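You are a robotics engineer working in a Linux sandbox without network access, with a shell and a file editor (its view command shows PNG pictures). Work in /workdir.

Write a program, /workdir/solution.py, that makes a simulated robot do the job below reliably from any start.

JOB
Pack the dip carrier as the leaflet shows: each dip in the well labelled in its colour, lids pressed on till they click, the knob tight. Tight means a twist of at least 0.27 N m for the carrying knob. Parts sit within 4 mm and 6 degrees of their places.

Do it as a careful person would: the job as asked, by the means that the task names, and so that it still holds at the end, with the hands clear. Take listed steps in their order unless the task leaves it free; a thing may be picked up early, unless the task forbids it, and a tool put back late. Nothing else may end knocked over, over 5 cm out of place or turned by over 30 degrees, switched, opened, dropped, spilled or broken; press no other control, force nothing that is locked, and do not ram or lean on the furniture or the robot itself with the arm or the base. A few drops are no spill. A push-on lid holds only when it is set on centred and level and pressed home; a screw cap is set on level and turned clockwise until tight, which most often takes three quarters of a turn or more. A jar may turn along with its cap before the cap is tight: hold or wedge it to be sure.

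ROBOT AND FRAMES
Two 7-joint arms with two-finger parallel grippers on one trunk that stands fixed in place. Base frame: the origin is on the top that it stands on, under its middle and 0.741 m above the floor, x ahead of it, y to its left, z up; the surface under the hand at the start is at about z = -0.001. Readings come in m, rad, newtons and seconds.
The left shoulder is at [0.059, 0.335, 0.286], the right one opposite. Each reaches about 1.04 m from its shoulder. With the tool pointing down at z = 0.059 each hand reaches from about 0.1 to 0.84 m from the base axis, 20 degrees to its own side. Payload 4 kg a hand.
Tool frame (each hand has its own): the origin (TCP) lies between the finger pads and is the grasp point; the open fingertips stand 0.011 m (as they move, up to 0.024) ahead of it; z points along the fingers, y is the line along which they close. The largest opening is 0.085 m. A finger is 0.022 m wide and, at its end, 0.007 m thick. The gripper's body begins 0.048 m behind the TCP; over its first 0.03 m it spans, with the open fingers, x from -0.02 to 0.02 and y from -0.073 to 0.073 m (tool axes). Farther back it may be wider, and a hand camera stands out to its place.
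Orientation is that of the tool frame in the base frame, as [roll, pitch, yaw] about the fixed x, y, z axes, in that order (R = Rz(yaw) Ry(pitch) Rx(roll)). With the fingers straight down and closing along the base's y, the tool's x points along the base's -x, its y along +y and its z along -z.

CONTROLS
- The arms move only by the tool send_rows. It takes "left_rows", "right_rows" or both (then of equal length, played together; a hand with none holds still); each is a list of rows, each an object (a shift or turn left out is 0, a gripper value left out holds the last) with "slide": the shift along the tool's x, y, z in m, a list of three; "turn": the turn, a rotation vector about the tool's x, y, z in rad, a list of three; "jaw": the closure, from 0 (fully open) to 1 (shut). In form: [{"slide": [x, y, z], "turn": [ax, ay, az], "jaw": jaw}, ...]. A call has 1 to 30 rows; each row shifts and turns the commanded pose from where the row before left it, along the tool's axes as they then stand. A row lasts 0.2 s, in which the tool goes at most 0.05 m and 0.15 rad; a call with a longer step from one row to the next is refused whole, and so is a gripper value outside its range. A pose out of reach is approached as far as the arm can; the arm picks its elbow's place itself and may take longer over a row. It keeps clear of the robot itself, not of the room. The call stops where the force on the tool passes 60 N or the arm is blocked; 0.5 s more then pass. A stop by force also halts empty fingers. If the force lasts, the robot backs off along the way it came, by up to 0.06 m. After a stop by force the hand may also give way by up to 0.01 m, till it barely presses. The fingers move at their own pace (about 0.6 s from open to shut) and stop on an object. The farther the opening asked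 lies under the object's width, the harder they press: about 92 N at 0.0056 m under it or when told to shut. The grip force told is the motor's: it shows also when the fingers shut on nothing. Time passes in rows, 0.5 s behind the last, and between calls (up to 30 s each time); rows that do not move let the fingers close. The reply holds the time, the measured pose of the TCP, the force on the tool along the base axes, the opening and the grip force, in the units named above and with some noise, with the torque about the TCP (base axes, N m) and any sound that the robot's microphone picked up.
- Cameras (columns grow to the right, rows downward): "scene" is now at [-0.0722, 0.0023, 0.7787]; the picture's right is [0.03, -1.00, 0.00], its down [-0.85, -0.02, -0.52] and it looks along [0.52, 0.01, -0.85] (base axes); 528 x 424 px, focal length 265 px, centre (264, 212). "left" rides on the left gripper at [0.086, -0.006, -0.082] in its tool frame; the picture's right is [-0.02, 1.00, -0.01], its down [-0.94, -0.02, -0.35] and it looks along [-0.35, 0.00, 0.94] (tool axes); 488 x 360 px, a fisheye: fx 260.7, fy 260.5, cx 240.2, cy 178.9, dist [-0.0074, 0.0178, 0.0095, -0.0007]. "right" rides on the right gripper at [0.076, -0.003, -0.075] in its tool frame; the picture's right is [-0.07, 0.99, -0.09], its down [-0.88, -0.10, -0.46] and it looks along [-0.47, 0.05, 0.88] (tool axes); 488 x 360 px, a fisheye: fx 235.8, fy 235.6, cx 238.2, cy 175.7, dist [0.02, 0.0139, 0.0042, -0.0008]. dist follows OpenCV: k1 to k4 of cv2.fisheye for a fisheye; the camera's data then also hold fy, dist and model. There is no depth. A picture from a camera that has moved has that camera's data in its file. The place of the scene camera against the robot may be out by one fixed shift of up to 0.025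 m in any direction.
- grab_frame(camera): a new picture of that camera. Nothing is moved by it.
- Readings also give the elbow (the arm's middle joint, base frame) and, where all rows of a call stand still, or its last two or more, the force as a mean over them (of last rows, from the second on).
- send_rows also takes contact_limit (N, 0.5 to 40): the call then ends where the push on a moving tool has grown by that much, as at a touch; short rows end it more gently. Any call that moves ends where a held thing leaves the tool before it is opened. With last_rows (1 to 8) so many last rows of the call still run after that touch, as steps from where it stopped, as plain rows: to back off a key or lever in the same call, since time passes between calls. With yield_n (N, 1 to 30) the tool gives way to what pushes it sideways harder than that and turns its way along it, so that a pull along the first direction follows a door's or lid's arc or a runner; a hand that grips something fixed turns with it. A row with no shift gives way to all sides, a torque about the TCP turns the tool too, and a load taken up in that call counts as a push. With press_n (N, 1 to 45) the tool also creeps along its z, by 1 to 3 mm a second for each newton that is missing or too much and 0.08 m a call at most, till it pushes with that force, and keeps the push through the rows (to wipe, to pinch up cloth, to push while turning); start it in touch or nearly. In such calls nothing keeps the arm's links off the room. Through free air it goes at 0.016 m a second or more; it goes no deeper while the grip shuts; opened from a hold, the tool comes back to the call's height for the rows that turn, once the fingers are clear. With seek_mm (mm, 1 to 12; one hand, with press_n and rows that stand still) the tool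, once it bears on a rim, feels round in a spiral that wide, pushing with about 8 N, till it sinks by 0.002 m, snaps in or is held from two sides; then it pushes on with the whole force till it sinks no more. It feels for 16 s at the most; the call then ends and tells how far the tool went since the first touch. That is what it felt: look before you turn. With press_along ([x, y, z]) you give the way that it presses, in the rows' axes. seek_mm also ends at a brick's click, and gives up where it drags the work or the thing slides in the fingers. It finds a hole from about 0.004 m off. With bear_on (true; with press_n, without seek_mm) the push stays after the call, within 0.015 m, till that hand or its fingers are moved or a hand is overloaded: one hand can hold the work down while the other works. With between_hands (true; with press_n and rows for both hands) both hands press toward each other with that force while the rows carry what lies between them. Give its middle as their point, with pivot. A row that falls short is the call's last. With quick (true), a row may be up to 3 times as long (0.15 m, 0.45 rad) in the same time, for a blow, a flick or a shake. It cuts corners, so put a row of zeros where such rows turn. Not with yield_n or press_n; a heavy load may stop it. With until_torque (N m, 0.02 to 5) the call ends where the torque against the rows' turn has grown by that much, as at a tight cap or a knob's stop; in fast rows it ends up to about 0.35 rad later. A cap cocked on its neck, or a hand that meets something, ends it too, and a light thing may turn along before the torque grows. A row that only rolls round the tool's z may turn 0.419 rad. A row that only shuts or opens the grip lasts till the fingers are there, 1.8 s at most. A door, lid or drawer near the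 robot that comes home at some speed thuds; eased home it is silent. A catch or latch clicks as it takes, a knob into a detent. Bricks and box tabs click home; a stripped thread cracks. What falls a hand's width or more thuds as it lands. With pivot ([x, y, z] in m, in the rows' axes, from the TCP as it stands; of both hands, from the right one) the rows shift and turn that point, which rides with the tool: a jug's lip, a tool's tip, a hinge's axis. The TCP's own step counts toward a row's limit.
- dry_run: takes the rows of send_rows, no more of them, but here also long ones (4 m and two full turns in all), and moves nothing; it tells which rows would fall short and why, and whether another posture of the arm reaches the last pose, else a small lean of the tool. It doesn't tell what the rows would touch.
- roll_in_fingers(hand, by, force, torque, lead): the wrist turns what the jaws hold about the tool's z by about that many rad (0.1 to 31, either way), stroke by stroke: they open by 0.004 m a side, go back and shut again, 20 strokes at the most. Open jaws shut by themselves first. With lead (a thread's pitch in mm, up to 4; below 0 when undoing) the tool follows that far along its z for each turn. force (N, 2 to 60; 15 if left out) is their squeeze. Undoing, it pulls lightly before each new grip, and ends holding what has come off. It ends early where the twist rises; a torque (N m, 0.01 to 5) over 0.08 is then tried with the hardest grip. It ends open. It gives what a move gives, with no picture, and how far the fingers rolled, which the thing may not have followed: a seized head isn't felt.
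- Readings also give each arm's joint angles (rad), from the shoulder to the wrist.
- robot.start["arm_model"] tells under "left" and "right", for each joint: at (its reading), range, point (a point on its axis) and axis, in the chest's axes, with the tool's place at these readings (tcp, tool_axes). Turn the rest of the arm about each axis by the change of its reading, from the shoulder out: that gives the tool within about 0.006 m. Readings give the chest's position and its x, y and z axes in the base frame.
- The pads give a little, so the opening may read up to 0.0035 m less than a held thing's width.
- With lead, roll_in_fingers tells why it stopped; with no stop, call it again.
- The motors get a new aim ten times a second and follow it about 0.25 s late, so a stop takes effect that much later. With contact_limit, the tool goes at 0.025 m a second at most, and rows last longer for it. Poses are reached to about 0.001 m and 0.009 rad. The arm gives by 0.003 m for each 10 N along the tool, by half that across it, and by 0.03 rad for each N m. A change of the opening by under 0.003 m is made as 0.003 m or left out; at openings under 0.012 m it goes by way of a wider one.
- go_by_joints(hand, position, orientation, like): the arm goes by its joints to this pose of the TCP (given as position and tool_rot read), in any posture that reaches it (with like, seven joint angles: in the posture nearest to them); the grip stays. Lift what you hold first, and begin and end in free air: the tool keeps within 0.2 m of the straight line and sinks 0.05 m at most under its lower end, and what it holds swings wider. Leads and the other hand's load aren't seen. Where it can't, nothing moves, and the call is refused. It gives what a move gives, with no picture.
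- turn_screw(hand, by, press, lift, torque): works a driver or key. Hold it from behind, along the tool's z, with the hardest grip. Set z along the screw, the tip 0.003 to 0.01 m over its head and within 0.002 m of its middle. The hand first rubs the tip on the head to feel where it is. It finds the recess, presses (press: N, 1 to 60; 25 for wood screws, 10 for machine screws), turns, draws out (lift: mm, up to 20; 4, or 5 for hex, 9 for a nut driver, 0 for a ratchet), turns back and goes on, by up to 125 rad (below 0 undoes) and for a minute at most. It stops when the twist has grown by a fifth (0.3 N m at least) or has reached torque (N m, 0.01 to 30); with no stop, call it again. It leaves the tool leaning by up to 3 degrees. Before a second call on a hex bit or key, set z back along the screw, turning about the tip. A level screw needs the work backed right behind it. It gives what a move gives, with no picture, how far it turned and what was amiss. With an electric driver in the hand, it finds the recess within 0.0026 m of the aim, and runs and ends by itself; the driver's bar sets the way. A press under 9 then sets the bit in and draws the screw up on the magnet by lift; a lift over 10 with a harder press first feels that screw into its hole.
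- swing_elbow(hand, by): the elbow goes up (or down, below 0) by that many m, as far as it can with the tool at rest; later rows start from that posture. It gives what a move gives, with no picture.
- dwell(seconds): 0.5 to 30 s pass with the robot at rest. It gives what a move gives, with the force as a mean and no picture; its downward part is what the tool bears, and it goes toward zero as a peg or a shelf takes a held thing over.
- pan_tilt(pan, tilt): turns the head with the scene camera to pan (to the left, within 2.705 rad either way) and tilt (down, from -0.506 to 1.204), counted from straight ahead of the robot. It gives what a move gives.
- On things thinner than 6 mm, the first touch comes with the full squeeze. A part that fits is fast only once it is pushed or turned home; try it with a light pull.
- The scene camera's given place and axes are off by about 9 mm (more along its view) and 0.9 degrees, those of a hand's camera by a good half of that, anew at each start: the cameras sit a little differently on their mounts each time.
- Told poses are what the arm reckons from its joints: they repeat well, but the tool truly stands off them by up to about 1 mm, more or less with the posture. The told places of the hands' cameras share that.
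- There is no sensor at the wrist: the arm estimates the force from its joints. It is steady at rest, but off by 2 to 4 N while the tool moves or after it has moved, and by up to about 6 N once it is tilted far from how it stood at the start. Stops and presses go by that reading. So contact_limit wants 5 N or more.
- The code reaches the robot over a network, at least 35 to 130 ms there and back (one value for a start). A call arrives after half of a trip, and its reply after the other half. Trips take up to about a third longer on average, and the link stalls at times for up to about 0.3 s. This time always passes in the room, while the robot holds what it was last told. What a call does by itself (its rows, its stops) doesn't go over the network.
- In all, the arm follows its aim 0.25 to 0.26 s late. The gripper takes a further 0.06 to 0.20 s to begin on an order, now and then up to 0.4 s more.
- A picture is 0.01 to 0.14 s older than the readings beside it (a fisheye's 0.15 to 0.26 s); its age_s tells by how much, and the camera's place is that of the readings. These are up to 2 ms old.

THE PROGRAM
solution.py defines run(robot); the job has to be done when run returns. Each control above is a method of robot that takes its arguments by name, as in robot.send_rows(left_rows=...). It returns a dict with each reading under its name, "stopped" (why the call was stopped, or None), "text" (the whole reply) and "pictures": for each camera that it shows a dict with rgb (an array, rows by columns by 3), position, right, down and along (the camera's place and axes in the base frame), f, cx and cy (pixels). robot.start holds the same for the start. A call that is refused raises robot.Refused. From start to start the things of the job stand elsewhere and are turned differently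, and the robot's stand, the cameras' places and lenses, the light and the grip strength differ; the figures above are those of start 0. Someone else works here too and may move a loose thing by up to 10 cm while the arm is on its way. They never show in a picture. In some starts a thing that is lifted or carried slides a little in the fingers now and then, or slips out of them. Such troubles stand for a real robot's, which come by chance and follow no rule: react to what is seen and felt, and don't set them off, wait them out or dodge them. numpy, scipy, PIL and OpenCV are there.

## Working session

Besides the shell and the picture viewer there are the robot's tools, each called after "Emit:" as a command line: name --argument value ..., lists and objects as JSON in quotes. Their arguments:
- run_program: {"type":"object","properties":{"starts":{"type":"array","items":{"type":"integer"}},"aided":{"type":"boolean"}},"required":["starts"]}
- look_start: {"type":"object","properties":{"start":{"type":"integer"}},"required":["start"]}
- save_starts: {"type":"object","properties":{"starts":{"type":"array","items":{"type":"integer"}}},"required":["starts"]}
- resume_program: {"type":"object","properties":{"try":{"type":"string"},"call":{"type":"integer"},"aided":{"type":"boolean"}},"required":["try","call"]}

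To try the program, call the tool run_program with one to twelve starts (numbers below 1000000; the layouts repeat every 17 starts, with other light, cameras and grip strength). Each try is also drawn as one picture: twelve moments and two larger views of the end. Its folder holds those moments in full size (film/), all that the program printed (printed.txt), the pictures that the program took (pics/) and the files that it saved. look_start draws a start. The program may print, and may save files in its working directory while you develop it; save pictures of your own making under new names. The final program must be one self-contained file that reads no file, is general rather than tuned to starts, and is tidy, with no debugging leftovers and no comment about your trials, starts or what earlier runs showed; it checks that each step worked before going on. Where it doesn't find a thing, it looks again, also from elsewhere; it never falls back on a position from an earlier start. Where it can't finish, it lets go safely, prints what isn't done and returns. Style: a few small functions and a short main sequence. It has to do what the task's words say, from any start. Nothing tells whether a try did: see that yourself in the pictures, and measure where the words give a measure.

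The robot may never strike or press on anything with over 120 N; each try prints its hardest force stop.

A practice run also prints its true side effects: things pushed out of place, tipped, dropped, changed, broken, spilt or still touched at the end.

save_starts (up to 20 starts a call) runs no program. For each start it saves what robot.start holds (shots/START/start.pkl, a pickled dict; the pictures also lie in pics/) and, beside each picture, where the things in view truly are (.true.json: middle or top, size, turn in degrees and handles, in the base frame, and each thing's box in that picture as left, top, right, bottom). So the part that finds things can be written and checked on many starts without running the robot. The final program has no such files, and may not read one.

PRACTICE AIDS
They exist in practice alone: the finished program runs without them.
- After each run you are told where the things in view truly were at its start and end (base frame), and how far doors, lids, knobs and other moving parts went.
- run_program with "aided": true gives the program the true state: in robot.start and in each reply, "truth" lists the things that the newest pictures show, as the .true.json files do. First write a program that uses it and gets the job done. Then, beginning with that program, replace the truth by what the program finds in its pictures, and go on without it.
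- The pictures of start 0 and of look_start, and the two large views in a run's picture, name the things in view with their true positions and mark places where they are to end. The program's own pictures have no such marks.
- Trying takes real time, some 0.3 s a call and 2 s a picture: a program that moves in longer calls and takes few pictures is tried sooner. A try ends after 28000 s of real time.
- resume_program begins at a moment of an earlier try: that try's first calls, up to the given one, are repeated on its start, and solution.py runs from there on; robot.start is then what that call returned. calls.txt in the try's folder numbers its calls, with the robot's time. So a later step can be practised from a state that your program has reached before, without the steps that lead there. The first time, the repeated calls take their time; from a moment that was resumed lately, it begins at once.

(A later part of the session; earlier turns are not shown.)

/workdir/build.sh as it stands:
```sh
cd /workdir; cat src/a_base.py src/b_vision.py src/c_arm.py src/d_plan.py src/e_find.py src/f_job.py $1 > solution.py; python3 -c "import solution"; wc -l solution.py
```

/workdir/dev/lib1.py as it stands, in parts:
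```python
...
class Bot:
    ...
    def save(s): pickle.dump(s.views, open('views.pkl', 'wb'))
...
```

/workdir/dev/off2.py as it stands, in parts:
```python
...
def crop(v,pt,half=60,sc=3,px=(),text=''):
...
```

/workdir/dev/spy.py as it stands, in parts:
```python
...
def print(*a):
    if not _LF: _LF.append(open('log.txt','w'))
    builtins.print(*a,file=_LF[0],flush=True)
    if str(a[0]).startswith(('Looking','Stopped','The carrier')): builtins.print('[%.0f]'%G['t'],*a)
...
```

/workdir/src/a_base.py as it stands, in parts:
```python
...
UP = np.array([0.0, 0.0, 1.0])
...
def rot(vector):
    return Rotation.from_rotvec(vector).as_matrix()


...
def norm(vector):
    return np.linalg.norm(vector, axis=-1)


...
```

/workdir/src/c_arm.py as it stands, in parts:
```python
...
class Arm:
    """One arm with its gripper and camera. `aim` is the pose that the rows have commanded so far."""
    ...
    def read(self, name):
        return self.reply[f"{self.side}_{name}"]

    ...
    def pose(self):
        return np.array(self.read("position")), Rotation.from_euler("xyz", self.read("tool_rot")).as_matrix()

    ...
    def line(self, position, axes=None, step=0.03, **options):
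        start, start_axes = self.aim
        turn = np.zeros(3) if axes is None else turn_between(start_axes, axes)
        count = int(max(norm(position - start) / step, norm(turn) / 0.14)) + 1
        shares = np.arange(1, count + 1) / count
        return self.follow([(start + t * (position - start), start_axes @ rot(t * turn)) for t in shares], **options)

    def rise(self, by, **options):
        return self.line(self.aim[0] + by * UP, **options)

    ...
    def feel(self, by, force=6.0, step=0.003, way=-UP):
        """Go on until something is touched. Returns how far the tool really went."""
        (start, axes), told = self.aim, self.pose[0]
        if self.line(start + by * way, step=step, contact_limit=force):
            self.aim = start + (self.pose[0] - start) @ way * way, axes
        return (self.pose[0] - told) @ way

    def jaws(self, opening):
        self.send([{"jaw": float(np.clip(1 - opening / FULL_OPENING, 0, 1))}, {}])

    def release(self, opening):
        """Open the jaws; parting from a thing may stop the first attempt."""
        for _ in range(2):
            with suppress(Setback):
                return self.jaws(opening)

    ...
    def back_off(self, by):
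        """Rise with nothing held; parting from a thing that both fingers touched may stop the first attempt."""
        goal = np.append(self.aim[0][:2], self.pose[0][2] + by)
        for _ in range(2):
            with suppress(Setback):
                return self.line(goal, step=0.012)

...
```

Emit:
resume_program --try "057_start1006" --call 451 --aided true

```text
start 1006: the program ran to its end; ended at 692 s after 2 calls; force stops 0; side effects: none; picture: runs/058_start1006/film.png
truly, at the start (base frame, m): dip carrier middle [0.347, 0.028, 0.029], turned -86.0 degrees; barbecue dip middle [0.196, 0.415, 0.018], turned 4.0 degrees; garlic dip middle [0.415, 0.388, 0.018], turned 89.0 degrees; chili dip middle [0.254, 0.239, 0.018], turned 54.0 degrees; mustard dip middle [0.2, 0.301, 0.018], turned 146.0 degrees; herb dip middle [0.321, 0.223, 0.018], turned 103.0 degrees; curry dip middle [0.31, 0.317, 0.018], turned -47.0 degrees; keeper disc middle [0.408, 0.264, 0.008], turned -127.0 degrees; dip lid middle [0.48, -0.305, 0.005], turned 138.0 degrees; dip lid middle [0.461, -0.198, 0.005], turned 110.0 degrees; dip lid middle [0.29, -0.385, 0.005], turned 15.0 degrees; dip lid middle [0.367, -0.201, 0.005], turned 16.0 degrees; dip lid middle [0.337, -0.299, 0.005], turned -45.0 degrees; dip lid middle [0.437, -0.372, 0.005], turned -7.0 degrees; carrying knob middle [0.257, -0.223, 0.02], turned 139.0 degrees; dip lid board middle [0.386, -0.269, -0.005], turned -83.0 degrees
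truly, at the end (base frame, m): dip carrier middle [0.348, 0.028, 0.029], turned -86.0 degrees; barbecue dip middle [0.278, 0.023, 0.014], turned -131.0 degrees; garlic dip middle [0.318, -0.037, 0.014], turned 22.0 degrees; chili dip middle [0.389, -0.032, 0.014], turned 38.0 degrees; mustard dip middle [0.421, 0.033, 0.014], turned 93.0 degrees; herb dip middle [0.38, 0.092, 0.014], turned 65.0 degrees; curry dip middle [0.307, 0.088, 0.014], turned -94.0 degrees; keeper disc middle [0.408, 0.264, 0.008], turned -127.0 degrees; dip lid middle [0.421, 0.033, 0.031], turned -161.0 degrees; dip lid middle [0.461, -0.198, 0.005], turned 110.0 degrees; dip lid middle [0.274, 0.145, 0.007], turned 73.0 degrees; dip lid middle [0.389, -0.032, 0.031], turned 16.0 degrees; dip lid middle [0.318, -0.037, 0.031], turned -52.0 degrees; dip lid middle [0.278, 0.023, 0.031], turned 81.0 degrees; carrying knob middle [0.257, -0.223, 0.02], turned 139.0 degrees; dip pot board middle [0.332, 0.312, -0.005], turned -84.0 degrees
['time_s: 691.9', 'right_position: [0.3104, 0.0868, 0.1049]', 'right_tool_rot: [-3.133, 0.077, 0.913]', 'right_force: [-1.4, -1.1, -0.9]', 'right_ft_torque: [0.26, -0.18, -0.05]', 'right_grip_width: 0.0656', 'right_gripper_force: 0.1', "right joints allow a turn about the tool's z of: [3.84, -4.014]"]
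{'name': 'curry dip', 'centre': [0.307, 0.088, 0.014], 'yaw': -94.0, 'tilt': 0, 'foot_top_z': [-0.003, 0.032]}
{'name': 'dip lid', 'centre': [0.421, 0.033, 0.031], 'yaw': -161.0, 'tilt': 0, 'foot_top_z': [0.026, 0.036]}
{'name': 'dip lid', 'centre': [0.461, -0.198, 0.005], 'yaw': 110.0, 'tilt': 0, 'foot_top_z': [0.0, 0.01]}
{'name': 'dip lid', 'centre': [0.274, 0.145, 0.007], 'yaw': 73.0, 'tilt': 25, 'foot_top_z': [-0.014, 0.028]}
{'name': 'dip lid', 'centre': [0.389, -0.032, 0.031], 'yaw': 16.0, 'tilt': 0, 'foot_top_z': [0.026, 0.036]}
{'name': 'dip lid', 'centre': [0.318, -0.037, 0.031], 'yaw': -52.0, 'tilt': 0, 'foot_top_z': [0.026, 0.036]}
{'name': 'dip lid', 'centre': [0.278, 0.023, 0.031], 'yaw': 81.0, 'tilt': 0, 'foot_top_z': [0.026, 0.036]}
```

Emit:
resume_program --try "057_start1006" --call 447 --aided true

```text
start 1006: the program ran to its end; ended at 687 s after 2 calls; force stops 0; side effects: dips lid2 is still touched; picture: runs/059_start1006/film.png
truly, at the start (base frame, m): dip carrier middle [0.347, 0.028, 0.029], turned -86.0 degrees; barbecue dip middle [0.196, 0.415, 0.018], turned 4.0 degrees; garlic dip middle [0.415, 0.388, 0.018], turned 89.0 degrees; chili dip middle [0.254, 0.239, 0.018], turned 54.0 degrees; mustard dip middle [0.2, 0.301, 0.018], turned 146.0 degrees; herb dip middle [0.321, 0.223, 0.018], turned 103.0 degrees; curry dip middle [0.31, 0.317, 0.018], turned -47.0 degrees; keeper disc middle [0.408, 0.264, 0.008], turned -127.0 degrees; dip lid middle [0.48, -0.305, 0.005], turned 138.0 degrees; dip lid middle [0.461, -0.198, 0.005], turned 110.0 degrees; dip lid middle [0.29, -0.385, 0.005], turned 15.0 degrees; dip lid middle [0.367, -0.201, 0.005], turned 16.0 degrees; dip lid middle [0.337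, -0.299, 0.005], turned -45.0 degrees; dip lid middle [0.437, -0.372, 0.005], turned -7.0 degrees; carrying knob middle [0.257, -0.223, 0.02], turned 139.0 degrees; dip lid board middle [0.386, -0.269, -0.005], turned -83.0 degrees
truly, at the end (base frame, m): dip carrier middle [0.348, 0.028, 0.029], turned -86.0 degrees; barbecue dip middle [0.278, 0.023, 0.014], turned -131.0 degrees; garlic dip middle [0.318, -0.037, 0.014], turned 22.0 degrees; chili dip middle [0.389, -0.032, 0.014], turned 38.0 degrees; mustard dip middle [0.421, 0.033, 0.014], turned 93.0 degrees; herb dip middle [0.38, 0.092, 0.014], turned 65.0 degrees; curry dip middle [0.31, 0.087, 0.014], turned -85.0 degrees; keeper disc middle [0.408, 0.264, 0.008], turned -127.0 degrees; dip lid middle [0.421, 0.033, 0.031], turned -161.0 degrees; dip lid middle [0.461, -0.198, 0.005], turned 110.0 degrees; dip lid middle [0.31, 0.088, 0.032], turned 82.0 degrees; dip lid middle [0.389, -0.032, 0.031], turned 16.0 degrees; dip lid middle [0.318, -0.037, 0.031], turned -52.0 degrees; dip lid middle [0.278, 0.023, 0.031], turned 81.0 degrees; carrying knob middle [0.257, -0.223, 0.02], turned 139.0 degrees; dip pot board middle [0.332, 0.312, -0.005], turned -84.0 degrees
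['time_s: 686.6', 'right_position: [0.3104, 0.0876, 0.0503]', 'right_tool_rot: [-3.133, 0.079, 0.913]', 'right_force: [-1.3, -2.8, 10.4]', 'right_ft_torque: [0.26, 0.1, 0.09]', 'right_grip_width: 0.0556', 'right_gripper_force: 17.4', "right joints allow a turn about the tool's z of: [3.84, -4.014]"]
{'name': 'curry dip', 'centre': [0.31, 0.087, 0.014], 'yaw': -85.0, 'tilt': 0, 'foot_top_z': [-0.004, 0.032]}
{'name': 'dip lid', 'centre': [0.421, 0.033, 0.031], 'yaw': -161.0, 'tilt': 0, 'foot_top_z': [0.026, 0.036]}
{'name': 'dip lid', 'centre': [0.461, -0.198, 0.005], 'yaw': 110.0, 'tilt': 0, 'foot_top_z': [0.0, 0.01]}
{'name': 'dip lid', 'centre': [0.31, 0.088, 0.032], 'yaw': 82.0, 'tilt': 1, 'foot_top_z': [0.027, 0.038]}
{'name': 'dip lid', 'centre': [0.389, -0.032, 0.031], 'yaw': 16.0, 'tilt': 0, 'foot_top_z': [0.026, 0.036]}
{'name': 'dip lid', 'centre': [0.318, -0.037, 0.031], 'yaw': -52.0, 'tilt': 0, 'foot_top_z': [0.026, 0.036]}
{'name': 'dip lid', 'centre': [0.278, 0.023, 0.031], 'yaw': 81.0, 'tilt': 0, 'foot_top_z': [0.026, 0.036]}
```

Emit:
resume_program --try "057_start1006" --call 441 --aided true

```text
start 1006: the program ran to its end; ended at 680 s after 2 calls; force stops 0; side effects: dips lid2 is still touched; picture: runs/060_start1006/film.png
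truly, at the start (base frame, m): dip carrier middle [0.347, 0.028, 0.029], turned -86.0 degrees; barbecue dip middle [0.196, 0.415, 0.018], turned 4.0 degrees; garlic dip middle [0.415, 0.388, 0.018], turned 89.0 degrees; chili dip middle [0.254, 0.239, 0.018], turned 54.0 degrees; mustard dip middle [0.2, 0.301, 0.018], turned 146.0 degrees; herb dip middle [0.321, 0.223, 0.018], turned 103.0 degrees; curry dip middle [0.31, 0.317, 0.018], turned -47.0 degrees; keeper disc middle [0.408, 0.264, 0.008], turned -127.0 degrees; dip lid middle [0.48, -0.305, 0.005], turned 138.0 degrees; dip lid middle [0.461, -0.198, 0.005], turned 110.0 degrees; dip lid middle [0.29, -0.385, 0.005], turned 15.0 degrees; dip lid middle [0.367, -0.201, 0.005], turned 16.0 degrees; dip lid middle [0.337, -0.299, 0.005], turned -45.0 degrees; dip lid middle [0.437, -0.372, 0.005], turned -7.0 degrees; carrying knob middle [0.257, -0.223, 0.02], turned 139.0 degrees; dip lid board middle [0.386, -0.269, -0.005], turned -83.0 degrees
truly, at the end (base frame, m): dip carrier middle [0.348, 0.028, 0.029], turned -86.0 degrees; barbecue dip middle [0.278, 0.023, 0.014], turned -131.0 degrees; garlic dip middle [0.318, -0.037, 0.014], turned 22.0 degrees; chili dip middle [0.389, -0.032, 0.014], turned 38.0 degrees; mustard dip middle [0.421, 0.033, 0.014], turned 93.0 degrees; herb dip middle [0.38, 0.092, 0.014], turned 65.0 degrees; curry dip middle [0.309, 0.087, 0.014], turned -84.0 degrees; keeper disc middle [0.408, 0.264, 0.008], turned -127.0 degrees; dip lid middle [0.421, 0.033, 0.031], turned -161.0 degrees; dip lid middle [0.461, -0.198, 0.005], turned 110.0 degrees; dip lid middle [0.281, 0.052, 0.083], turned 82.0 degrees; dip lid middle [0.389, -0.032, 0.031], turned 16.0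 degrees; dip lid middle [0.318, -0.037, 0.031], turned -52.0 degrees; dip lid middle [0.278, 0.023, 0.031], turned 81.0 degrees; carrying knob middle [0.257, -0.223, 0.02], turned 139.0 degrees; dip pot board middle [0.332, 0.312, -0.005], turned -84.0 degrees
['taken']
{'name': 'curry dip', 'centre': [0.309, 0.087, 0.014], 'yaw': -84.0, 'tilt': 0, 'foot_top_z': [-0.003, 0.032]}
{'name': 'dip lid', 'centre': [0.421, 0.033, 0.031], 'yaw': -161.0, 'tilt': 0, 'foot_top_z': [0.026, 0.036]}
{'name': 'dip lid', 'centre': [0.461, -0.198, 0.005], 'yaw': 110.0, 'tilt': 0, 'foot_top_z': [0.0, 0.01]}
{'name': 'dip lid', 'centre': [0.281, 0.052, 0.083], 'yaw': 82.0, 'tilt': 0, 'foot_top_z': [0.078, 0.089]}
{'name': 'dip lid', 'centre': [0.389, -0.032, 0.031], 'yaw': 16.0, 'tilt': 0, 'foot_top_z': [0.026, 0.036]}
{'name': 'dip lid', 'centre': [0.318, -0.037, 0.031], 'yaw': -52.0, 'tilt': 0, 'foot_top_z': [0.026, 0.036]}
{'name': 'dip lid', 'centre': [0.278, 0.023, 0.031], 'yaw': 81.0, 'tilt': 0, 'foot_top_z': [0.026, 0.036]}
```

Emit:
resume_program --try "057_start1006" --call 448 --aided true

```text
start 1006: the program ran to its end; ended at 688 s after 2 calls; force stops 0; side effects: dips lid2 is still touched; picture: runs/061_start1006/film.png
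truly, at the start (base frame, m): dip carrier middle [0.347, 0.028, 0.029], turned -86.0 degrees; barbecue dip middle [0.196, 0.415, 0.018], turned 4.0 degrees; garlic dip middle [0.415, 0.388, 0.018], turned 89.0 degrees; chili dip middle [0.254, 0.239, 0.018], turned 54.0 degrees; mustard dip middle [0.2, 0.301, 0.018], turned 146.0 degrees; herb dip middle [0.321, 0.223, 0.018], turned 103.0 degrees; curry dip middle [0.31, 0.317, 0.018], turned -47.0 degrees; keeper disc middle [0.408, 0.264, 0.008], turned -127.0 degrees; dip lid middle [0.48, -0.305, 0.005], turned 138.0 degrees; dip lid middle [0.461, -0.198, 0.005], turned 110.0 degrees; dip lid middle [0.29, -0.385, 0.005], turned 15.0 degrees; dip lid middle [0.367, -0.201, 0.005], turned 16.0 degrees; dip lid middle [0.337, -0.299, 0.005], turned -45.0 degrees; dip lid middle [0.437, -0.372, 0.005], turned -7.0 degrees; carrying knob middle [0.257, -0.223, 0.02], turned 139.0 degrees; dip lid board middle [0.386, -0.269, -0.005], turned -83.0 degrees
truly, at the end (base frame, m): dip carrier middle [0.348, 0.028, 0.029], turned -86.0 degrees; barbecue dip middle [0.278, 0.023, 0.014], turned -131.0 degrees; garlic dip middle [0.318, -0.037, 0.014], turned 22.0 degrees; chili dip middle [0.389, -0.032, 0.014], turned 38.0 degrees; mustard dip middle [0.421, 0.033, 0.014], turned 93.0 degrees; herb dip middle [0.38, 0.092, 0.014], turned 65.0 degrees; curry dip middle [0.308, 0.089, 0.014], turned -90.0 degrees; keeper disc middle [0.408, 0.264, 0.008], turned -127.0 degrees; dip lid middle [0.421, 0.033, 0.031], turned -161.0 degrees; dip lid middle [0.461, -0.198, 0.005], turned 110.0 degrees; dip lid middle [0.308, 0.089, 0.033], turned 82.0 degrees; dip lid middle [0.389, -0.032, 0.031], turned 16.0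 degrees; dip lid middle [0.318, -0.037, 0.031], turned -52.0 degrees; dip lid middle [0.278, 0.023, 0.031], turned 81.0 degrees; carrying knob middle [0.257, -0.223, 0.02], turned 139.0 degrees; dip pot board middle [0.332, 0.312, -0.005], turned -84.0 degrees
['time_s: 688.1', 'right_position: [0.3106, 0.0876, 0.0505]', 'right_tool_rot: [-3.133, 0.078, 0.913]', 'right_force: [0.2, -1.5, 2.6]', 'right_mean force: [0.19, -1.6, 2.97]', 'right_ft_torque: [0.29, 0.0, 0.09]', 'right_grip_width: 0.0588', 'right_gripper_force: 0.1', "right joints allow a turn about the tool's z of: [3.84, -4.014]"]
{'name': 'curry dip', 'centre': [0.308, 0.089, 0.014], 'yaw': -90.0, 'tilt': 0, 'foot_top_z': [-0.003, 0.032]}
{'name': 'dip lid', 'centre': [0.421, 0.033, 0.031], 'yaw': -161.0, 'tilt': 0, 'foot_top_z': [0.026, 0.036]}
{'name': 'dip lid', 'centre': [0.461, -0.198, 0.005], 'yaw': 110.0, 'tilt': 0, 'foot_top_z': [0.0, 0.01]}
{'name': 'dip lid', 'centre': [0.308, 0.089, 0.033], 'yaw': 82.0, 'tilt': 2, 'foot_top_z': [0.027, 0.039]}
{'name': 'dip lid', 'centre': [0.389, -0.032, 0.031], 'yaw': 16.0, 'tilt': 0, 'foot_top_z': [0.026, 0.036]}
{'name': 'dip lid', 'centre': [0.318, -0.037, 0.031], 'yaw': -52.0, 'tilt': 0, 'foot_top_z': [0.026, 0.036]}
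{'name': 'dip lid', 'centre': [0.278, 0.023, 0.031], 'yaw': 81.0, 'tilt': 0, 'foot_top_z': [0.026, 0.036]}
```

Emit:
resume_program --try "057_start1006" --call 450 --aided true

```text
start 1006: the program ran to its end; ended at 690 s after 2 calls; force stops 0; side effects: dips lid2 is still touched; picture: runs/062_start1006/film.png
truly, at the start (base frame, m): dip carrier middle [0.347, 0.028, 0.029], turned -86.0 degrees; barbecue dip middle [0.196, 0.415, 0.018], turned 4.0 degrees; garlic dip middle [0.415, 0.388, 0.018], turned 89.0 degrees; chili dip middle [0.254, 0.239, 0.018], turned 54.0 degrees; mustard dip middle [0.2, 0.301, 0.018], turned 146.0 degrees; herb dip middle [0.321, 0.223, 0.018], turned 103.0 degrees; curry dip middle [0.31, 0.317, 0.018], turned -47.0 degrees; keeper disc middle [0.408, 0.264, 0.008], turned -127.0 degrees; dip lid middle [0.48, -0.305, 0.005], turned 138.0 degrees; dip lid middle [0.461, -0.198, 0.005], turned 110.0 degrees; dip lid middle [0.29, -0.385, 0.005], turned 15.0 degrees; dip lid middle [0.367, -0.201, 0.005], turned 16.0 degrees; dip lid middle [0.337, -0.299, 0.005], turned -45.0 degrees; dip lid middle [0.437, -0.372, 0.005], turned -7.0 degrees; carrying knob middle [0.257, -0.223, 0.02], turned 139.0 degrees; dip lid board middle [0.386, -0.269, -0.005], turned -83.0 degrees
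truly, at the end (base frame, m): dip carrier middle [0.348, 0.028, 0.029], turned -86.0 degrees; barbecue dip middle [0.278, 0.023, 0.014], turned -131.0 degrees; garlic dip middle [0.318, -0.037, 0.014], turned 22.0 degrees; chili dip middle [0.389, -0.032, 0.014], turned 38.0 degrees; mustard dip middle [0.421, 0.033, 0.014], turned 93.0 degrees; herb dip middle [0.38, 0.092, 0.014], turned 65.0 degrees; curry dip middle [0.307, 0.089, 0.016], turned -92.0 degrees; keeper disc middle [0.408, 0.264, 0.008], turned -127.0 degrees; dip lid middle [0.421, 0.033, 0.031], turned -161.0 degrees; dip lid middle [0.461, -0.198, 0.005], turned 110.0 degrees; dip lid middle [0.306, 0.091, 0.036], turned 81.0 degrees; dip lid middle [0.389, -0.032, 0.031], turned 16.0 degrees; dip lid middle [0.318, -0.037, 0.031], turned -52.0 degrees; dip lid middle [0.278, 0.023, 0.031], turned 81.0 degrees; carrying knob middle [0.257, -0.223, 0.02], turned 139.0 degrees; dip pot board middle [0.332, 0.312, -0.005], turned -84.0 degrees
['time_s: 690.1', 'right_position: [0.3107, 0.0875, 0.0504]', 'right_tool_rot: [-3.133, 0.078, 0.913]', 'right_force: [0.5, -1.9, 2.6]', 'right_mean force: [0.6, -1.94, 2.58]', 'right_ft_torque: [0.28, -0.02, 0.1]', 'right_grip_width: 0.0656', 'right_gripper_force: 0.1', "right joints allow a turn about the tool's z of: [3.84, -4.014]"]
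{'name': 'curry dip', 'centre': [0.307, 0.089, 0.017], 'yaw': -92.0, 'tilt': 7, 'foot_top_z': [-0.005, 0.038]}
{'name': 'dip lid', 'centre': [0.421, 0.033, 0.031], 'yaw': -161.0, 'tilt': 0, 'foot_top_z': [0.026, 0.036]}
{'name': 'dip lid', 'centre': [0.461, -0.198, 0.005], 'yaw': 110.0, 'tilt': 0, 'foot_top_z': [0.0, 0.01]}
{'name': 'dip lid', 'centre': [0.306, 0.091, 0.036], 'yaw': 81.0, 'tilt': 2, 'foot_top_z': [0.03, 0.042]}
{'name': 'dip lid', 'centre': [0.389, -0.032, 0.031], 'yaw': 16.0, 'tilt': 0, 'foot_top_z': [0.026, 0.036]}
{'name': 'dip lid', 'centre': [0.318, -0.037, 0.031], 'yaw': -52.0, 'tilt': 0, 'foot_top_z': [0.026, 0.036]}
{'name': 'dip lid', 'centre': [0.278, 0.023, 0.031], 'yaw': 81.0, 'tilt': 0, 'foot_top_z': [0.026, 0.036]}
```

```bash
cd /workdir && ls runs/062_start1006/pics runs/062_start1006/film; for r in runs/044_* runs/057_*; do echo $r; grep -h "Looking again\|Stopped" $r/printed.txt | cut -c1-200; done; sed -n 1,120p src/a_base.py
```

```text
runs/062_start1006/film:
00_685s.png
01_685s.png
02_685s.png
03_690s.png
04_690s.png
05_690s.png
06_690s.png
07_690s.png
08_690s.png
09_690s.png
10_690s.png
11_690s.png

runs/062_start1006/pics:
503_scene.json
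503_scene.png
504_right.json
504_right.png
runs/044_start1000
runs/044_start1001
runs/044_start1002
Looking again, since the dip is not seen on its seat.
Looking again, since stopped in row 4 (left hand): the held thing left the tool; the commanded pose is now the measured one.
runs/044_start1003
runs/044_start1004
runs/044_start1005
Looking again, since the fingers closed on no keeper disc.
runs/044_start1006
Looking again, since the fingers closed on no dip.
runs/044_start1007
Looking again, since the dip is not where it was.
runs/044_start1008
Looking again, since the lid is not where it was.
Looking again, since right hand out of reach, approached as far as the arm can: row 2 (row 2: joint 4 at its end (1 is at the shoulder); short by 0.007 m and 0.105 rad).
runs/044_start1009
runs/044_start1010
Looking again, since the dip is not where it was.
runs/044_start1011
runs/057_start1002
[584] Looking again, since press doubted on purpose.
[712] Looking again, since stopped in row 9 (right hand): the held thing left the tool; the commanded pose is now the measured one.
runs/057_start1004
[543] Looking again, since press doubted on purpose.
runs/057_start1006
[578] Looking again, since press doubted on purpose.
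[702] Looking again, since a lid did not click.
runs/057_start1008
[610] Looking again, since press doubted on purpose.
"""Pack the dip carrier: dips into their wells, lids on, keeper disc on the stud, knob tight.

Every part is round, so each is found and measured by fitting circles to the edges that the hand cameras see.
Lengths are in metres, for a set of nominal size; the set's real size is measured on the carrier.
"""
from contextlib import suppress
from dataclasses import dataclass, field, replace
from functools import partial
from itertools import product

import cv2
import numpy as np
from numpy.lib.stride_tricks import sliding_window_view
from scipy.ndimage import gaussian_filter1d
from scipy.optimize import least_squares, linear_sum_assignment
from scipy.spatial.transform import Rotation

UP = np.array([0.0, 0.0, 1.0])
FINGERS_DOWN = np.diag([1.0, -1.0, -1.0])
UPPER_ARM, FOREARM, WRIST_TO_TCP = 0.421, 0.314, 0.31
HAND_CAMERA = np.array([0.08, 0.0, -0.08])
FULL_OPENING = 0.085
FINGERTIP_POINTS = 6  # the first ones of hand_points
IMPOSSIBLE = 100.0  # the cost of a pose that cannot be taken
FAINT_EDGE = 0.03   # a step in log brightness that is about as large as the grain

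# The carrier; heights count from its top face.
CARRIER_RADIUS, CARRIER_THICKNESS = 0.1195, 0.019
WELL_CIRCLE, WELL_RADIUS, LABEL_CIRCLE = 0.0705, 0.0217, 0.1075
COLLAR_TOP, STUD_TOP = 0.027, 0.0562
THREAD_LEAD = 0.00125 / (2 * np.pi)  # per radian
TIGHT_TORQUE = 0.45  # the 0.27 N m asked for, with room for the error of the reading
WELLS = range(6)
ATTEMPTS = 10  # for each part

# The bench, from the middle of the layout.
BOARD_DISTANCE, BOARD_THICKNESS = 0.28, 0.01
ROOM_BEHIND, ROOM_ASIDE = 0.34, 0.72  # short of the walls


@dataclass(eq=False)
class Kind:
    """The shape of a part. Depths count down from the middle of its top."""
    name: str
    radius: float
    height: float
    grip_radius: float
    grip_depth: float    # where the pads touch it
    finger_depth: float  # how far down the fingertips may go
    squeeze: float       # how far under its width the jaws are sent
    seat: float          # its top above the carrier when it has been set on
    entry: float         # the last stretch down to its seat, which is gone by feel
    clarity: float       # the share of its contours that a picture usually shows
    contours: tuple      # each is the envelope of some rings (radius, depth); inner edges have negative radii
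    tilts: tuple = ((0, 1), (0.3, 6), (0.6, 12), (0.9, 16))  # how far it may lean after a fall, and how many ways to try


POT = Kind("dip", 0.0244, 0.0350, 0.0242, 0.001, 0.0150, 0.0009, 0.0224, 0.020, 0.56, (
    [(0.0241, 0.0009), (0.0245, 0.0022)], [(0.0241, 0.0009), (0.0245, 0.0022), (0.018, 0.035)],
    [(-0.0227, 0.0006), (-0.0227, 0.0045)]))
LID = Kind("lid", 0.0273, 0.0098, 0.0272, 0.004, 0.0085, 0.0030, 0.0272, 0.012, 0.42, (
    [(0.0275, 0.0034), (0.0267, 0.0015)], [(0.0267, 0.0015), (0.0275, 0.0034), (0.0273, 0.0095)],
    [(0.0246, 0.004)], [(0.0247, 0.0095)]))
DISC = Kind("keeper disc", 0.0535, 0.0157, 0.0146, 0.005, 0.0100, 0.0035, 0.0423, 0.036, 0.65, (
    [(0.0538, 0.0123), (0.0535, 0.0157)], [(0.0147, 0.0003)], [(0.0041, 0.0)]), ((0, 1), (0.17, 6), (0.34, 12), (0.52, 18)))
KNOB = Kind("knob", 0.0186, 0.0392, 0.0183, 0.011, 0.0260, 0.0035, 0.0892, 0.012, 0.62, (
    [(0.018, 0.0032), (0.0148, 0.0), (0.018, 0.014), (0.0115, 0.039)], [(0.0148, 0.0)]), ((0, 1), (0.3, 6), (0.6, 12)))
UPTURNED_KNOB = replace(KNOB, grip_radius=0.0116, grip_depth=0.007, finger_depth=0.016, clarity=0.5, contours=(
    [(0.0185, 0.03), (0.0185, 0.0245), (0.0185, 0.036), (0.0117, 0.0)], [(0.0117, 0.0)], [(0.0047, 0.0)]))
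TOPPLED_KNOB = replace(KNOB, clarity=0.45, tilts=((0.9, 18), (1.25, 24), (1.57, 24), (1.9, 24), (2.25, 18)))
KNOB_PROFILE = [(0.0148, 0.0), (0.0185, 0.0032), (0.0185, 0.015), (0.012, 0.021), (0.012, 0.0392)]
KINDS = POT, LID, DISC, KNOB  # in the leaflet's order
SHAPES = {POT: [POT], LID: [LID], DISC: [DISC], KNOB: [KNOB, UPTURNED_KNOB, TOPPLED_KNOB]}  # a lid looks alike either way up


class Setback(Exception):
    """A step did not work."""


class Slip(Setback):
    """The fingers lost touch with what they held."""


class Refusal(Setback):
    """The robot would not make a move."""


# ---------------------------------------------------------------- geometry

def rot(vector):
    return Rotation.from_rotvec(vector).as_matrix()


def turn_between(a, b):
    """The rotation vector, in the axes a, that turns them into the axes b."""
    return Rotation.from_matrix(a.T @ b).as_rotvec()


def wrap(angle):
    return (angle + np.pi) % (2 * np.pi) - np.pi


def level(angle):
    """The level unit vector(s) at this bearing."""
    return np.stack([np.cos(angle), np.sin(angle), np.zeros_like(angle)], -1)


def bearing(vector):
    return np.arctan2(vector[..., 1], vector[..., 0])


def norm(vector):
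    return np.linalg.norm(vector, axis=-1)


def tilt_to(axis):
    """The smallest rotation that takes the vertical to this axis."""
    hinge = np.cross(UP, axis)
    return rot(hinge / (norm(hinge) + 1e-12) * np.arctan2(norm(hinge), axis[2]))
```

```bash
cd /workdir && python3 -c "
from PIL import Image
im=Image.open('runs/062_start1006/pics/504_right.png'); print(im.size)
im.crop((120,130,360,310)).resize((1200,900),Image.LANCZOS).save('/tmp/cling_view.png')"; sed -n 120,240p src/a_base.py
```

```text
(488, 360)


def fingertip(opening):
    """How far the fingertips stand ahead of the TCP: they swing on parallel links."""
    return 0.0248 - 0.052 + np.sqrt(0.052 ** 2 - (opening / 2 - 0.0085) ** 2)


@dataclass(eq=False)
class Part:
    shape: Kind
    scale: float
    top: np.ndarray
    axis: np.ndarray = field(default_factory=UP.copy)
    support: float = 0.0       # how well the pictures bore it out
    colour: np.ndarray = None
    well: int = None           # where a dip or a lid belongs
    beside: tuple = ()         # what else was seen next to it, as upright cylinders

    @property
    def kind(self):
        return KNOB if self.shape in SHAPES[KNOB] else self.shape

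    @property
    def width(self):
        return 2 * self.shape.grip_radius * self.scale

    @property
    def bottom(self):
        return self.top - self.kind.height * self.scale * self.axis

    @property
    def toppled(self):
        return self.shape is TOPPLED_KNOB

    def cylinders(self):
        """Upright cylinders (x, y, top, radius) round its gripped and its widest stretch."""
        rings = (self.width / 2, 0.0), np.multiply(self.shape.contours[0][0], self.scale)
        return [(*(self.top - depth * self.axis + radius * norm(self.axis[:2]) * UP), radius) for radius, depth in rings]

    def cuts_into(self, other):
        points = ring((self.top + self.bottom - other.top - other.bottom) / 2, 0.3 * self.width, self.axis, 12)[0]
        along, aside = abs(points @ other.axis), norm(np.cross(points, other.axis))
        return any((along < other.kind.height / 2 - 0.003) & (aside < 0.45 * other.width))

    def overlaps(self, other):
        return self.cuts_into(other) or other.cuts_into(self) or self.kind is other.kind and norm(self.top - other.top) < 0.015


@dataclass
class Carrier:
    centre: np.ndarray
    yaw: float
    scale: float

    def aligned(self, yaw):
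        """The same carrier with its wells counted from the one nearest to this bearing."""
        return replace(self, yaw=yaw + wrap(6 * (self.yaw - yaw)) / 6)

    def outward(self, well):
        return level(self.yaw + well * np.pi / 3)

    def point(self, well=None, height=0.0):
        """A point over the middle of a well, or over the stud."""
        aside = 0.0 if well is None else WELL_CIRCLE * self.outward(well)
        return self.centre + self.scale * (aside + height * UP)


@dataclass
class Hold:
    """Where a point and an axis through it lie in the tool's frame."""
    offset: np.ndarray
    axis: np.ndarray

    @staticmethod
    def leaning(offset, lean):
        """A positive lean lifts the camera's side of the hand."""
        return Hold(np.array(offset, float), np.array([np.sin(lean), 0.0, -np.cos(lean)]))

    @staticmethod
    def found(part, position, axes):
        return Hold((part.top - position) @ axes, part.axis @ axes)

    @staticmethod
    def grasping(part, lean):
        """The deepest grip on a part that keeps the fingertips' lower corners off what lies under them."""
        shape, shift = part.shape, 0.0 if part.toppled else -0.008 * np.sin(lean)
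        room = (shape.finger_depth - shape.grip_depth) * part.scale - (0.011 - abs(shift)) * abs(np.sin(lean))
        hold = Hold.leaning([shift, 0, fingertip(part.width) - min(0.011, room / np.cos(lean))], lean)
        return replace(hold, offset=hold.offset + shape.grip_depth * part.scale * hold.axis)

    def pose(self, point, heading, axis=UP):
        """The tool pose(s) that bring the held point and axis there, with the camera toward the heading(s)."""
        axes = tilt_to(axis) @ rot(np.multiply.outer(heading, UP)) @ tilt_to(FINGERS_DOWN @ self.axis).T @ FINGERS_DOWN
        return point - axes @ self.offset, axes


def gripper_pieces(opening):
    """The corners of the convex pieces of the gripper that its camera can see, in the tool's frame."""
    tip, half = fingertip(opening), opening / 2
    pad = [(0.012, half - 0.001, tip), (0.012, half + 0.009, tip), (0.012, half + 0.017, tip - 0.022),
           (0.012, half - 0.001, tip - 0.04), (0.012, half + 0.02, tip - 0.04)]
    links = [(0.02, half, tip - 0.04), (0.02, half + 0.033, tip - 0.04), (0.02, 0.073, -0.06), (0.02, 0.012, -0.06)]
    body = [(0.02, 0.045, -0.054), (0.04, 0.02, -0.056), (0.04, 0.0, -0.056), (0.04, 0.0, -0.09), (0.04, 0.045, -0.09)]
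    return [np.array([(end * x, side * y, z) for x, y, z in piece for end in (-1, 1)])
            for piece in (pad, links, body) for side in (-1, 1)]


def hand_points(opening):
    """Points on the outside of the fingers, their links, the gripper's body and the camera, in the tool's frame."""
    tip, half = fingertip(opening), opening / 2
    fingers = [(x * wide, side * (half + out), tip - back)
               for wide, out, back in [(0.011, 0.007, 0), (0.011, 0.015, 0.022), (0.02, 0.033, 0.045)]
               for x in (-1, 0, 1) for side in (-1, 1)]
    links = [(x, y, -0.048) for x in (-0.02, 0.02) for y in (-0.073, 0.073)]
    body = [(*0.045 * level(a)[:2], z) for a in np.arange(8) * np.pi / 4 for z in (-0.055, -0.18, -WRIST_TO_TCP)]
    camera = [(x, y, z) for x, z in [(0.06, -0.066), (0.102, -0.07), (0.102, -0.115)] for y in (-0.048, -0.016, 0.016, 0.048)]
    return np.array(fingers + links + body + camera)
```

View /tmp/cling_view.png

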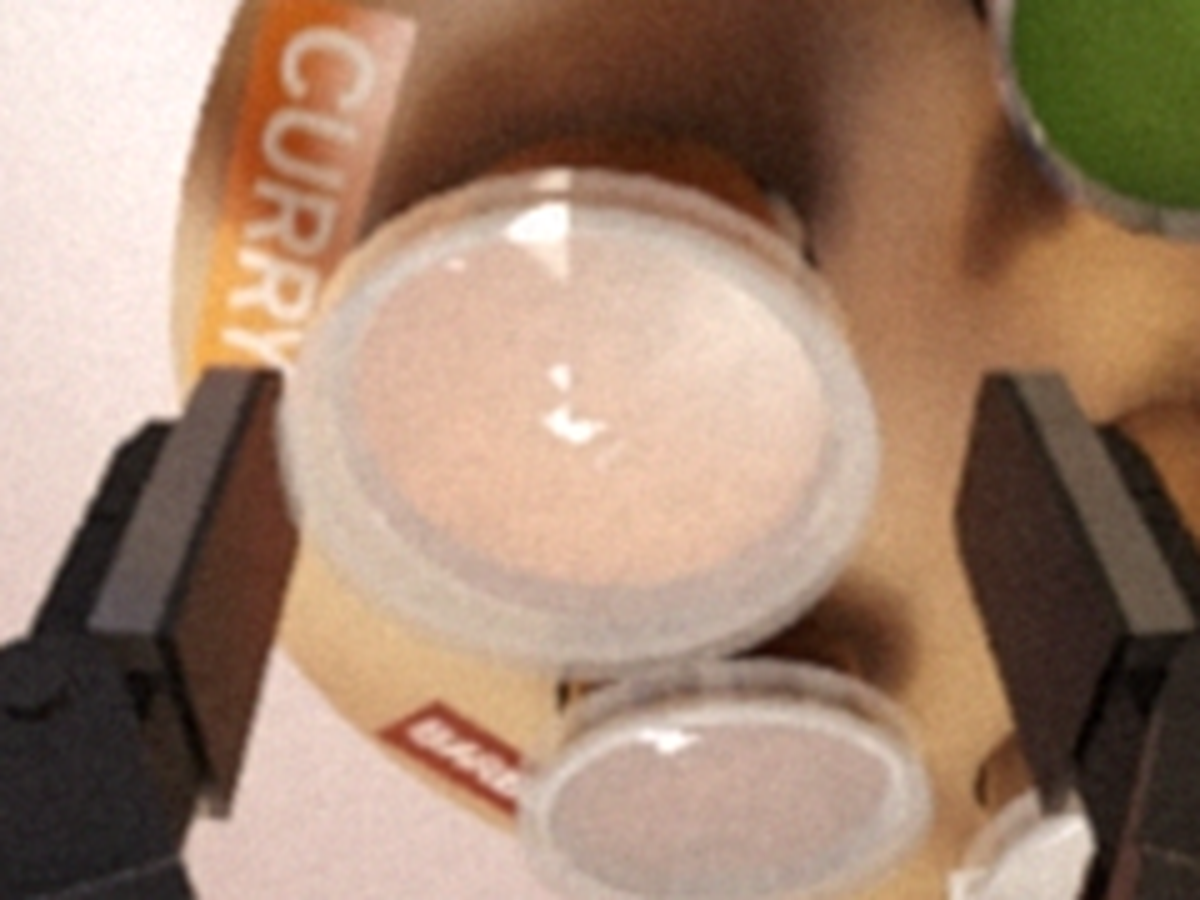

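```bash
cd /workdir && cat > dev/cling_common.py <<'EOF'


def state(robot, tag, arm=None):
    seen = {}
    for t in robot.grab_frame(camera="right").get("truth") or []:
        if ("lid" in t["name"] and "board" not in t["name"] or "curry" in t["name"]) and np.hypot(t["centre"][0] - 0.30, t["centre"][1] - 0.11) < 0.06:
            seen[t["name"]] = (t["centre"], t["tilt"], t["yaw"])
    print(tag, seen, arm and (np.round(arm.pose[0], 4).tolist(), arm.read("force"), arm.read("grip_width"), arm.read("gripper_force"), arm.heard))

W = 0.0558
EOF
cat > dev/cling1.py <<'EOF'


def run(robot):
    arm = Arm.__new__(Arm)
    arm.robot, arm.side, arm.heard, arm.reply = robot, "right", [], robot.start
    arm.aim = arm.pose
    state(robot, "start", arm)
    arm.rise(0.003, step=0.003, settle=True)
    state(robot, "relaxed", arm)
    for gap in (0.003, 0.0065, 0.01):
        arm.release(W + gap)
        state(robot, f"gap {gap}", arm)
    arm.back_off(0.055)
    state(robot, "end", arm)
EOF
cat dev/cling_common.py dev/cling1.py > /tmp/x.py; sh build.sh /tmp/x.py
```

```text
1451 solution.py
```

Emit:
resume_program --try "057_start1006" --call 447 --aided true

```text
start 1006: the program ran to its end; ended at 694 s after 11 calls; force stops 0; side effects: none; picture: runs/063_start1006/film.png
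truly, at the start (base frame, m): dip carrier middle [0.347, 0.028, 0.029], turned -86.0 degrees; barbecue dip middle [0.196, 0.415, 0.018], turned 4.0 degrees; garlic dip middle [0.415, 0.388, 0.018], turned 89.0 degrees; chili dip middle [0.254, 0.239, 0.018], turned 54.0 degrees; mustard dip middle [0.2, 0.301, 0.018], turned 146.0 degrees; herb dip middle [0.321, 0.223, 0.018], turned 103.0 degrees; curry dip middle [0.31, 0.317, 0.018], turned -47.0 degrees; keeper disc middle [0.408, 0.264, 0.008], turned -127.0 degrees; dip lid middle [0.48, -0.305, 0.005], turned 138.0 degrees; dip lid middle [0.461, -0.198, 0.005], turned 110.0 degrees; dip lid middle [0.29, -0.385, 0.005], turned 15.0 degrees; dip lid middle [0.367, -0.201, 0.005], turned 16.0 degrees; dip lid middle [0.337, -0.299, 0.005], turned -45.0 degrees; dip lid middle [0.437, -0.372, 0.005], turned -7.0 degrees; carrying knob middle [0.257, -0.223, 0.02], turned 139.0 degrees; dip lid board middle [0.386, -0.269, -0.005], turned -83.0 degrees
truly, at the end (base frame, m): dip carrier middle [0.348, 0.028, 0.029], turned -86.0 degrees; barbecue dip middle [0.278, 0.023, 0.014], turned -131.0 degrees; garlic dip middle [0.318, -0.037, 0.014], turned 22.0 degrees; chili dip middle [0.389, -0.032, 0.014], turned 38.0 degrees; mustard dip middle [0.421, 0.033, 0.014], turned 93.0 degrees; herb dip middle [0.38, 0.092, 0.014], turned 65.0 degrees; curry dip middle [0.309, 0.088, 0.014], turned -89.0 degrees; keeper disc middle [0.408, 0.264, 0.008], turned -127.0 degrees; dip lid middle [0.421, 0.033, 0.031], turned -161.0 degrees; dip lid middle [0.461, -0.198, 0.005], turned 110.0 degrees; dip lid middle [0.308, 0.088, 0.033], turned 79.0 degrees; dip lid middle [0.389, -0.032, 0.031], turned 16.0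 degrees; dip lid middle [0.318, -0.037, 0.031], turned -52.0 degrees; dip lid middle [0.278, 0.023, 0.031], turned 81.0 degrees; carrying knob middle [0.257, -0.223, 0.02], turned 139.0 degrees; dip pot board middle [0.332, 0.312, -0.005], turned -84.0 degrees
start {'curry dip': ([0.31, 0.087, 0.014], 0, -85.0), 'dip lid': ([0.31, 0.088, 0.032], 1, 82.0)} ([0.3104, 0.0876, 0.0503], [-1.3, -2.8, 10.4], 0.0556, 17.4, [])
relaxed {'curry dip': ([0.31, 0.087, 0.015], 0, -85.0), 'dip lid': ([0.31, 0.087, 0.033], 1, 82.0)} ([0.3105, 0.0873, 0.0507], [-0.6, -1.7, 4.9], 0.0556, 17.4, [])
gap 0.003 {'curry dip': ([0.308, 0.088, 0.015], 0, -90.0), 'dip lid': ([0.308, 0.088, 0.033], 3, 81.0)} ([0.3107, 0.0872, 0.0488], [0.0, -1.8, 2.8], 0.0588, 0.0, [])
gap 0.0065 {'curry dip': ([0.307, 0.088, 0.015], 2, -90.0), 'dip lid': ([0.307, 0.089, 0.034], 2, 81.0)} ([0.3108, 0.0871, 0.0488], [0.3, -2.2, 2.4], 0.0628, 0.0, [])
gap 0.01 {'curry dip': ([0.307, 0.088, 0.016], 5, -91.0), 'dip lid': ([0.306, 0.09, 0.035], 3, 80.0)} ([0.3109, 0.0871, 0.0488], [0.2, -2.1, 2.3], 0.0656, 0.0, [])
end {'curry dip': ([0.309, 0.088, 0.014], 0, -89.0), 'dip lid': ([0.308, 0.088, 0.033], 0, 79.0)} ([0.3105, 0.0868, 0.1008], [1.3, 0.7, 1.2], 0.0656, 0.1, [])
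```

```bash
cd /workdir && cat > dev/cling1.py <<'EOF'


def run(robot):
    arm = Arm.__new__(Arm)
    arm.robot, arm.side, arm.heard, arm.reply = robot, "right", [], robot.start
    arm.aim = arm.pose
    state(robot, "start", arm)
    p, axes = arm.aim
    way = axes[:, 0] * (1, 1, 0); way /= norm(way)
    for d in (0.003, 0.006, 0.009, 0.012, 0.016):
        arm.line(p + d * way, step=0.003)
        state(robot, f"slid {d}", arm)
    for gap in (0.0065, 0.01):
        arm.release(W + gap)
        state(robot, f"gap {gap}", arm)
    arm.back_off(0.055)
    state(robot, "end", arm)
EOF
cat dev/cling_common.py dev/cling1.py > /tmp/x.py; sh build.sh /tmp/x.py
```

```text
1454 solution.py
```

Emit:
resume_program --try "057_start1006" --call 448 --aided true

```text
start 1006: the program ran to its end; ended at 698 s after 17 calls; force stops 0; side effects: none; picture: runs/064_start1006/film.png
truly, at the start (base frame, m): dip carrier middle [0.347, 0.028, 0.029], turned -86.0 degrees; barbecue dip middle [0.196, 0.415, 0.018], turned 4.0 degrees; garlic dip middle [0.415, 0.388, 0.018], turned 89.0 degrees; chili dip middle [0.254, 0.239, 0.018], turned 54.0 degrees; mustard dip middle [0.2, 0.301, 0.018], turned 146.0 degrees; herb dip middle [0.321, 0.223, 0.018], turned 103.0 degrees; curry dip middle [0.31, 0.317, 0.018], turned -47.0 degrees; keeper disc middle [0.408, 0.264, 0.008], turned -127.0 degrees; dip lid middle [0.48, -0.305, 0.005], turned 138.0 degrees; dip lid middle [0.461, -0.198, 0.005], turned 110.0 degrees; dip lid middle [0.29, -0.385, 0.005], turned 15.0 degrees; dip lid middle [0.367, -0.201, 0.005], turned 16.0 degrees; dip lid middle [0.337, -0.299, 0.005], turned -45.0 degrees; dip lid middle [0.437, -0.372, 0.005], turned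 -7.0 degrees; carrying knob middle [0.257, -0.223, 0.02], turned 139.0 degrees; dip lid board middle [0.386, -0.269, -0.005], turned -83.0 degrees
truly, at the end (base frame, m): dip carrier middle [0.348, 0.028, 0.029], turned -86.0 degrees; barbecue dip middle [0.278, 0.023, 0.014], turned -131.0 degrees; garlic dip middle [0.318, -0.037, 0.014], turned 22.0 degrees; chili dip middle [0.389, -0.032, 0.014], turned 38.0 degrees; mustard dip middle [0.421, 0.033, 0.014], turned 93.0 degrees; herb dip middle [0.381, 0.092, 0.014], turned 66.0 degrees; curry dip middle [0.309, 0.088, 0.014], turned -90.0 degrees; keeper disc middle [0.408, 0.264, 0.008], turned -127.0 degrees; dip lid middle [0.421, 0.033, 0.031], turned -161.0 degrees; dip lid middle [0.461, -0.198, 0.005], turned 110.0 degrees; dip lid middle [0.309, 0.087, 0.033], turned 79.0 degrees; dip lid middle [0.389, -0.032, 0.031], turned 16.0 degrees; dip lid middle [0.318, -0.037, 0.031], turned -52.0 degrees; dip lid middle [0.278, 0.023, 0.031], turned 81.0 degrees; carrying knob middle [0.257, -0.223, 0.02], turned 139.0 degrees; dip pot board middle [0.332, 0.312, -0.005], turned -84.0 degrees
start {'curry dip': ([0.308, 0.089, 0.014], 0, -90.0), 'dip lid': ([0.308, 0.089, 0.033], 1, 82.0)} ([0.3106, 0.0876, 0.0505], [0.2, -1.5, 2.6], 0.0588, 0.1, [])
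slid 0.003 {'curry dip': ([0.309, 0.088, 0.014], 0, -90.0), 'dip lid': ([0.309, 0.087, 0.033], 0, 79.0)} ([0.312, 0.089, 0.0454], [-0.6, -1.3, 2.4], 0.0588, 0.0, [])
slid 0.006 {'curry dip': ([0.309, 0.088, 0.014], 0, -90.0), 'dip lid': ([0.309, 0.087, 0.033], 0, 79.0)} ([0.3139, 0.0919, 0.0457], [-1.5, -1.1, 3.3], 0.0588, 0.0, [])
slid 0.009 {'curry dip': ([0.309, 0.088, 0.014], 0, -90.0), 'dip lid': ([0.309, 0.087, 0.033], 0, 79.0)} ([0.3158, 0.0944, 0.046], [-1.1, -0.4, 1.2], 0.0588, 0.0, [])
slid 0.012 {'curry dip': ([0.309, 0.088, 0.014], 0, -90.0), 'dip lid': ([0.309, 0.087, 0.033], 0, 79.0)} ([0.318, 0.0961, 0.0461], [-1.1, -1.1, 1.5], 0.0588, 0.1, [])
slid 0.016 {'curry dip': ([0.309, 0.088, 0.014], 0, -90.0), 'dip lid': ([0.309, 0.087, 0.033], 0, 79.0)} ([0.3206, 0.0998, 0.046], [-0.1, -0.2, 1.1], 0.0588, 0.0, [])
gap 0.0065 {'curry dip': ([0.309, 0.088, 0.014], 0, -90.0), 'dip lid': ([0.309, 0.087, 0.033], 0, 79.0)} ([0.3204, 0.0998, 0.046], [-0.1, -0.2, 1.2], 0.0628, 0.1, [])
gap 0.01 {'curry dip': ([0.309, 0.088, 0.014], 0, -90.0), 'dip lid': ([0.309, 0.087, 0.033], 0, 79.0)} ([0.3204, 0.0998, 0.0459], [-0.1, -0.1, 1.2], 0.066, 0.0, [])
end {'curry dip': ([0.309, 0.088, 0.014], 0, -90.0), 'dip lid': ([0.309, 0.087, 0.033], 0, 79.0)} ([0.3202, 0.0994, 0.0962], [-0.4, -1.7, 0.5], 0.066, 0.0, [])
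```

```bash
cd /workdir && cat > dev/cling2.py <<'EOF'


def truth_of(robot):
    out = {}
    for t in robot.grab_frame(camera="right").get("truth") or []:
        if ("lid" in t["name"] and "board" not in t["name"] or "curry" in t["name"]) and np.hypot(t["centre"][0] - 0.30, t["centre"][1] - 0.11) < 0.06:
            out["lid" if "lid" in t["name"] else "pot"] = t
    return out


def run(robot):
    rng = np.random.default_rng(SEED)
    arm = Arm.__new__(Arm)
    arm.robot, arm.side, arm.heard, arm.reply = robot, "right", [], robot.start
    arm.aim = arm.pose
    arm.rise(0.012, step=0.004, settle=True)
    arm.rise(0.0001, settle=True)
    arm.aim = arm.pose
    home_axes = arm.aim[1]
    centre = np.array([0.3095, 0.0873, 0.0])
    home = np.append(arm.aim[0][:2], 0.0505)
    for i in range(CYCLES):
        squeeze, beyond, force, trick = MODES[i % len(MODES)]
        turn = rot(rng.uniform(-0.12, 0.12) * UP)
        here, axes = centre + turn @ (home - centre), turn @ home_axes
        if i:
            arm.jaws(W - squeeze)
            f = arm.read("gripper_force"), arm.read("grip_width")
            with suppress(Setback):
                arm.rise(0.012, step=0.006)
        else:
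            f = None
        with suppress(Setback):
            arm.line(here + 0.011 * UP, axes, settle=True)
        with suppress(Setback):
            arm.feel(0.012 + beyond, force)
        arm.release(W + 0.003)
        with suppress(Setback):
            if trick == "down":
                arm.line(here - 0.005 * UP, step=0.003)
        for gap in (0.0065, 0.01):
            arm.release(W + gap)
        t = truth_of(robot)
        off = (np.array(t["lid"]["centre"]) - centre) @ axes[:, 1]
        cling = abs(off) > 0.0028 or t["pot"]["tilt"] > 1
        print(i, MODES[i % len(MODES)], f, round(off * 1000, 1), t["lid"]["centre"][2], t["lid"]["tilt"], t["pot"]["tilt"], t["lid"]["yaw"], "CLING" * bool(cling), arm.heard)
        if cling:
            for name, move in (("down", -0.005 * UP), ("slide", 0.006 * axes[:, 0])):
                arm.release(W + 0.003)
                with suppress(Setback):
                    arm.line(arm.pose[0] + move, step=0.003)
                arm.release(W + 0.0065); arm.release(W + 0.01)
                t = truth_of(robot)
                off = (np.array(t["lid"]["centre"]) - centre) @ axes[:, 1]
                print("    after", name, round(off * 1000, 1), t["lid"]["tilt"], t["pot"]["tilt"])
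                if abs(off) < 0.0028 and t["pot"]["tilt"] <= 1:
                    break
        if arm.heard:
            break
        for _ in range(2):
            with suppress(Setback):
                arm.line(home + rng.uniform(-0.0005, 0.0005) * UP, home_axes, settle=True)
EOF
cat > /tmp/p.py <<'EOF'

SEED, CYCLES = 1, 90
MODES = [(0.003, 0.004, 20, None), (0.003, 0.002, 6, None), (0.0018, 0.004, 20, None)]
EOF
cat dev/cling_common.py dev/cling2.py /tmp/p.py > /tmp/x.py; sh build.sh /tmp/x.py
```

```text
1502 solution.py
```

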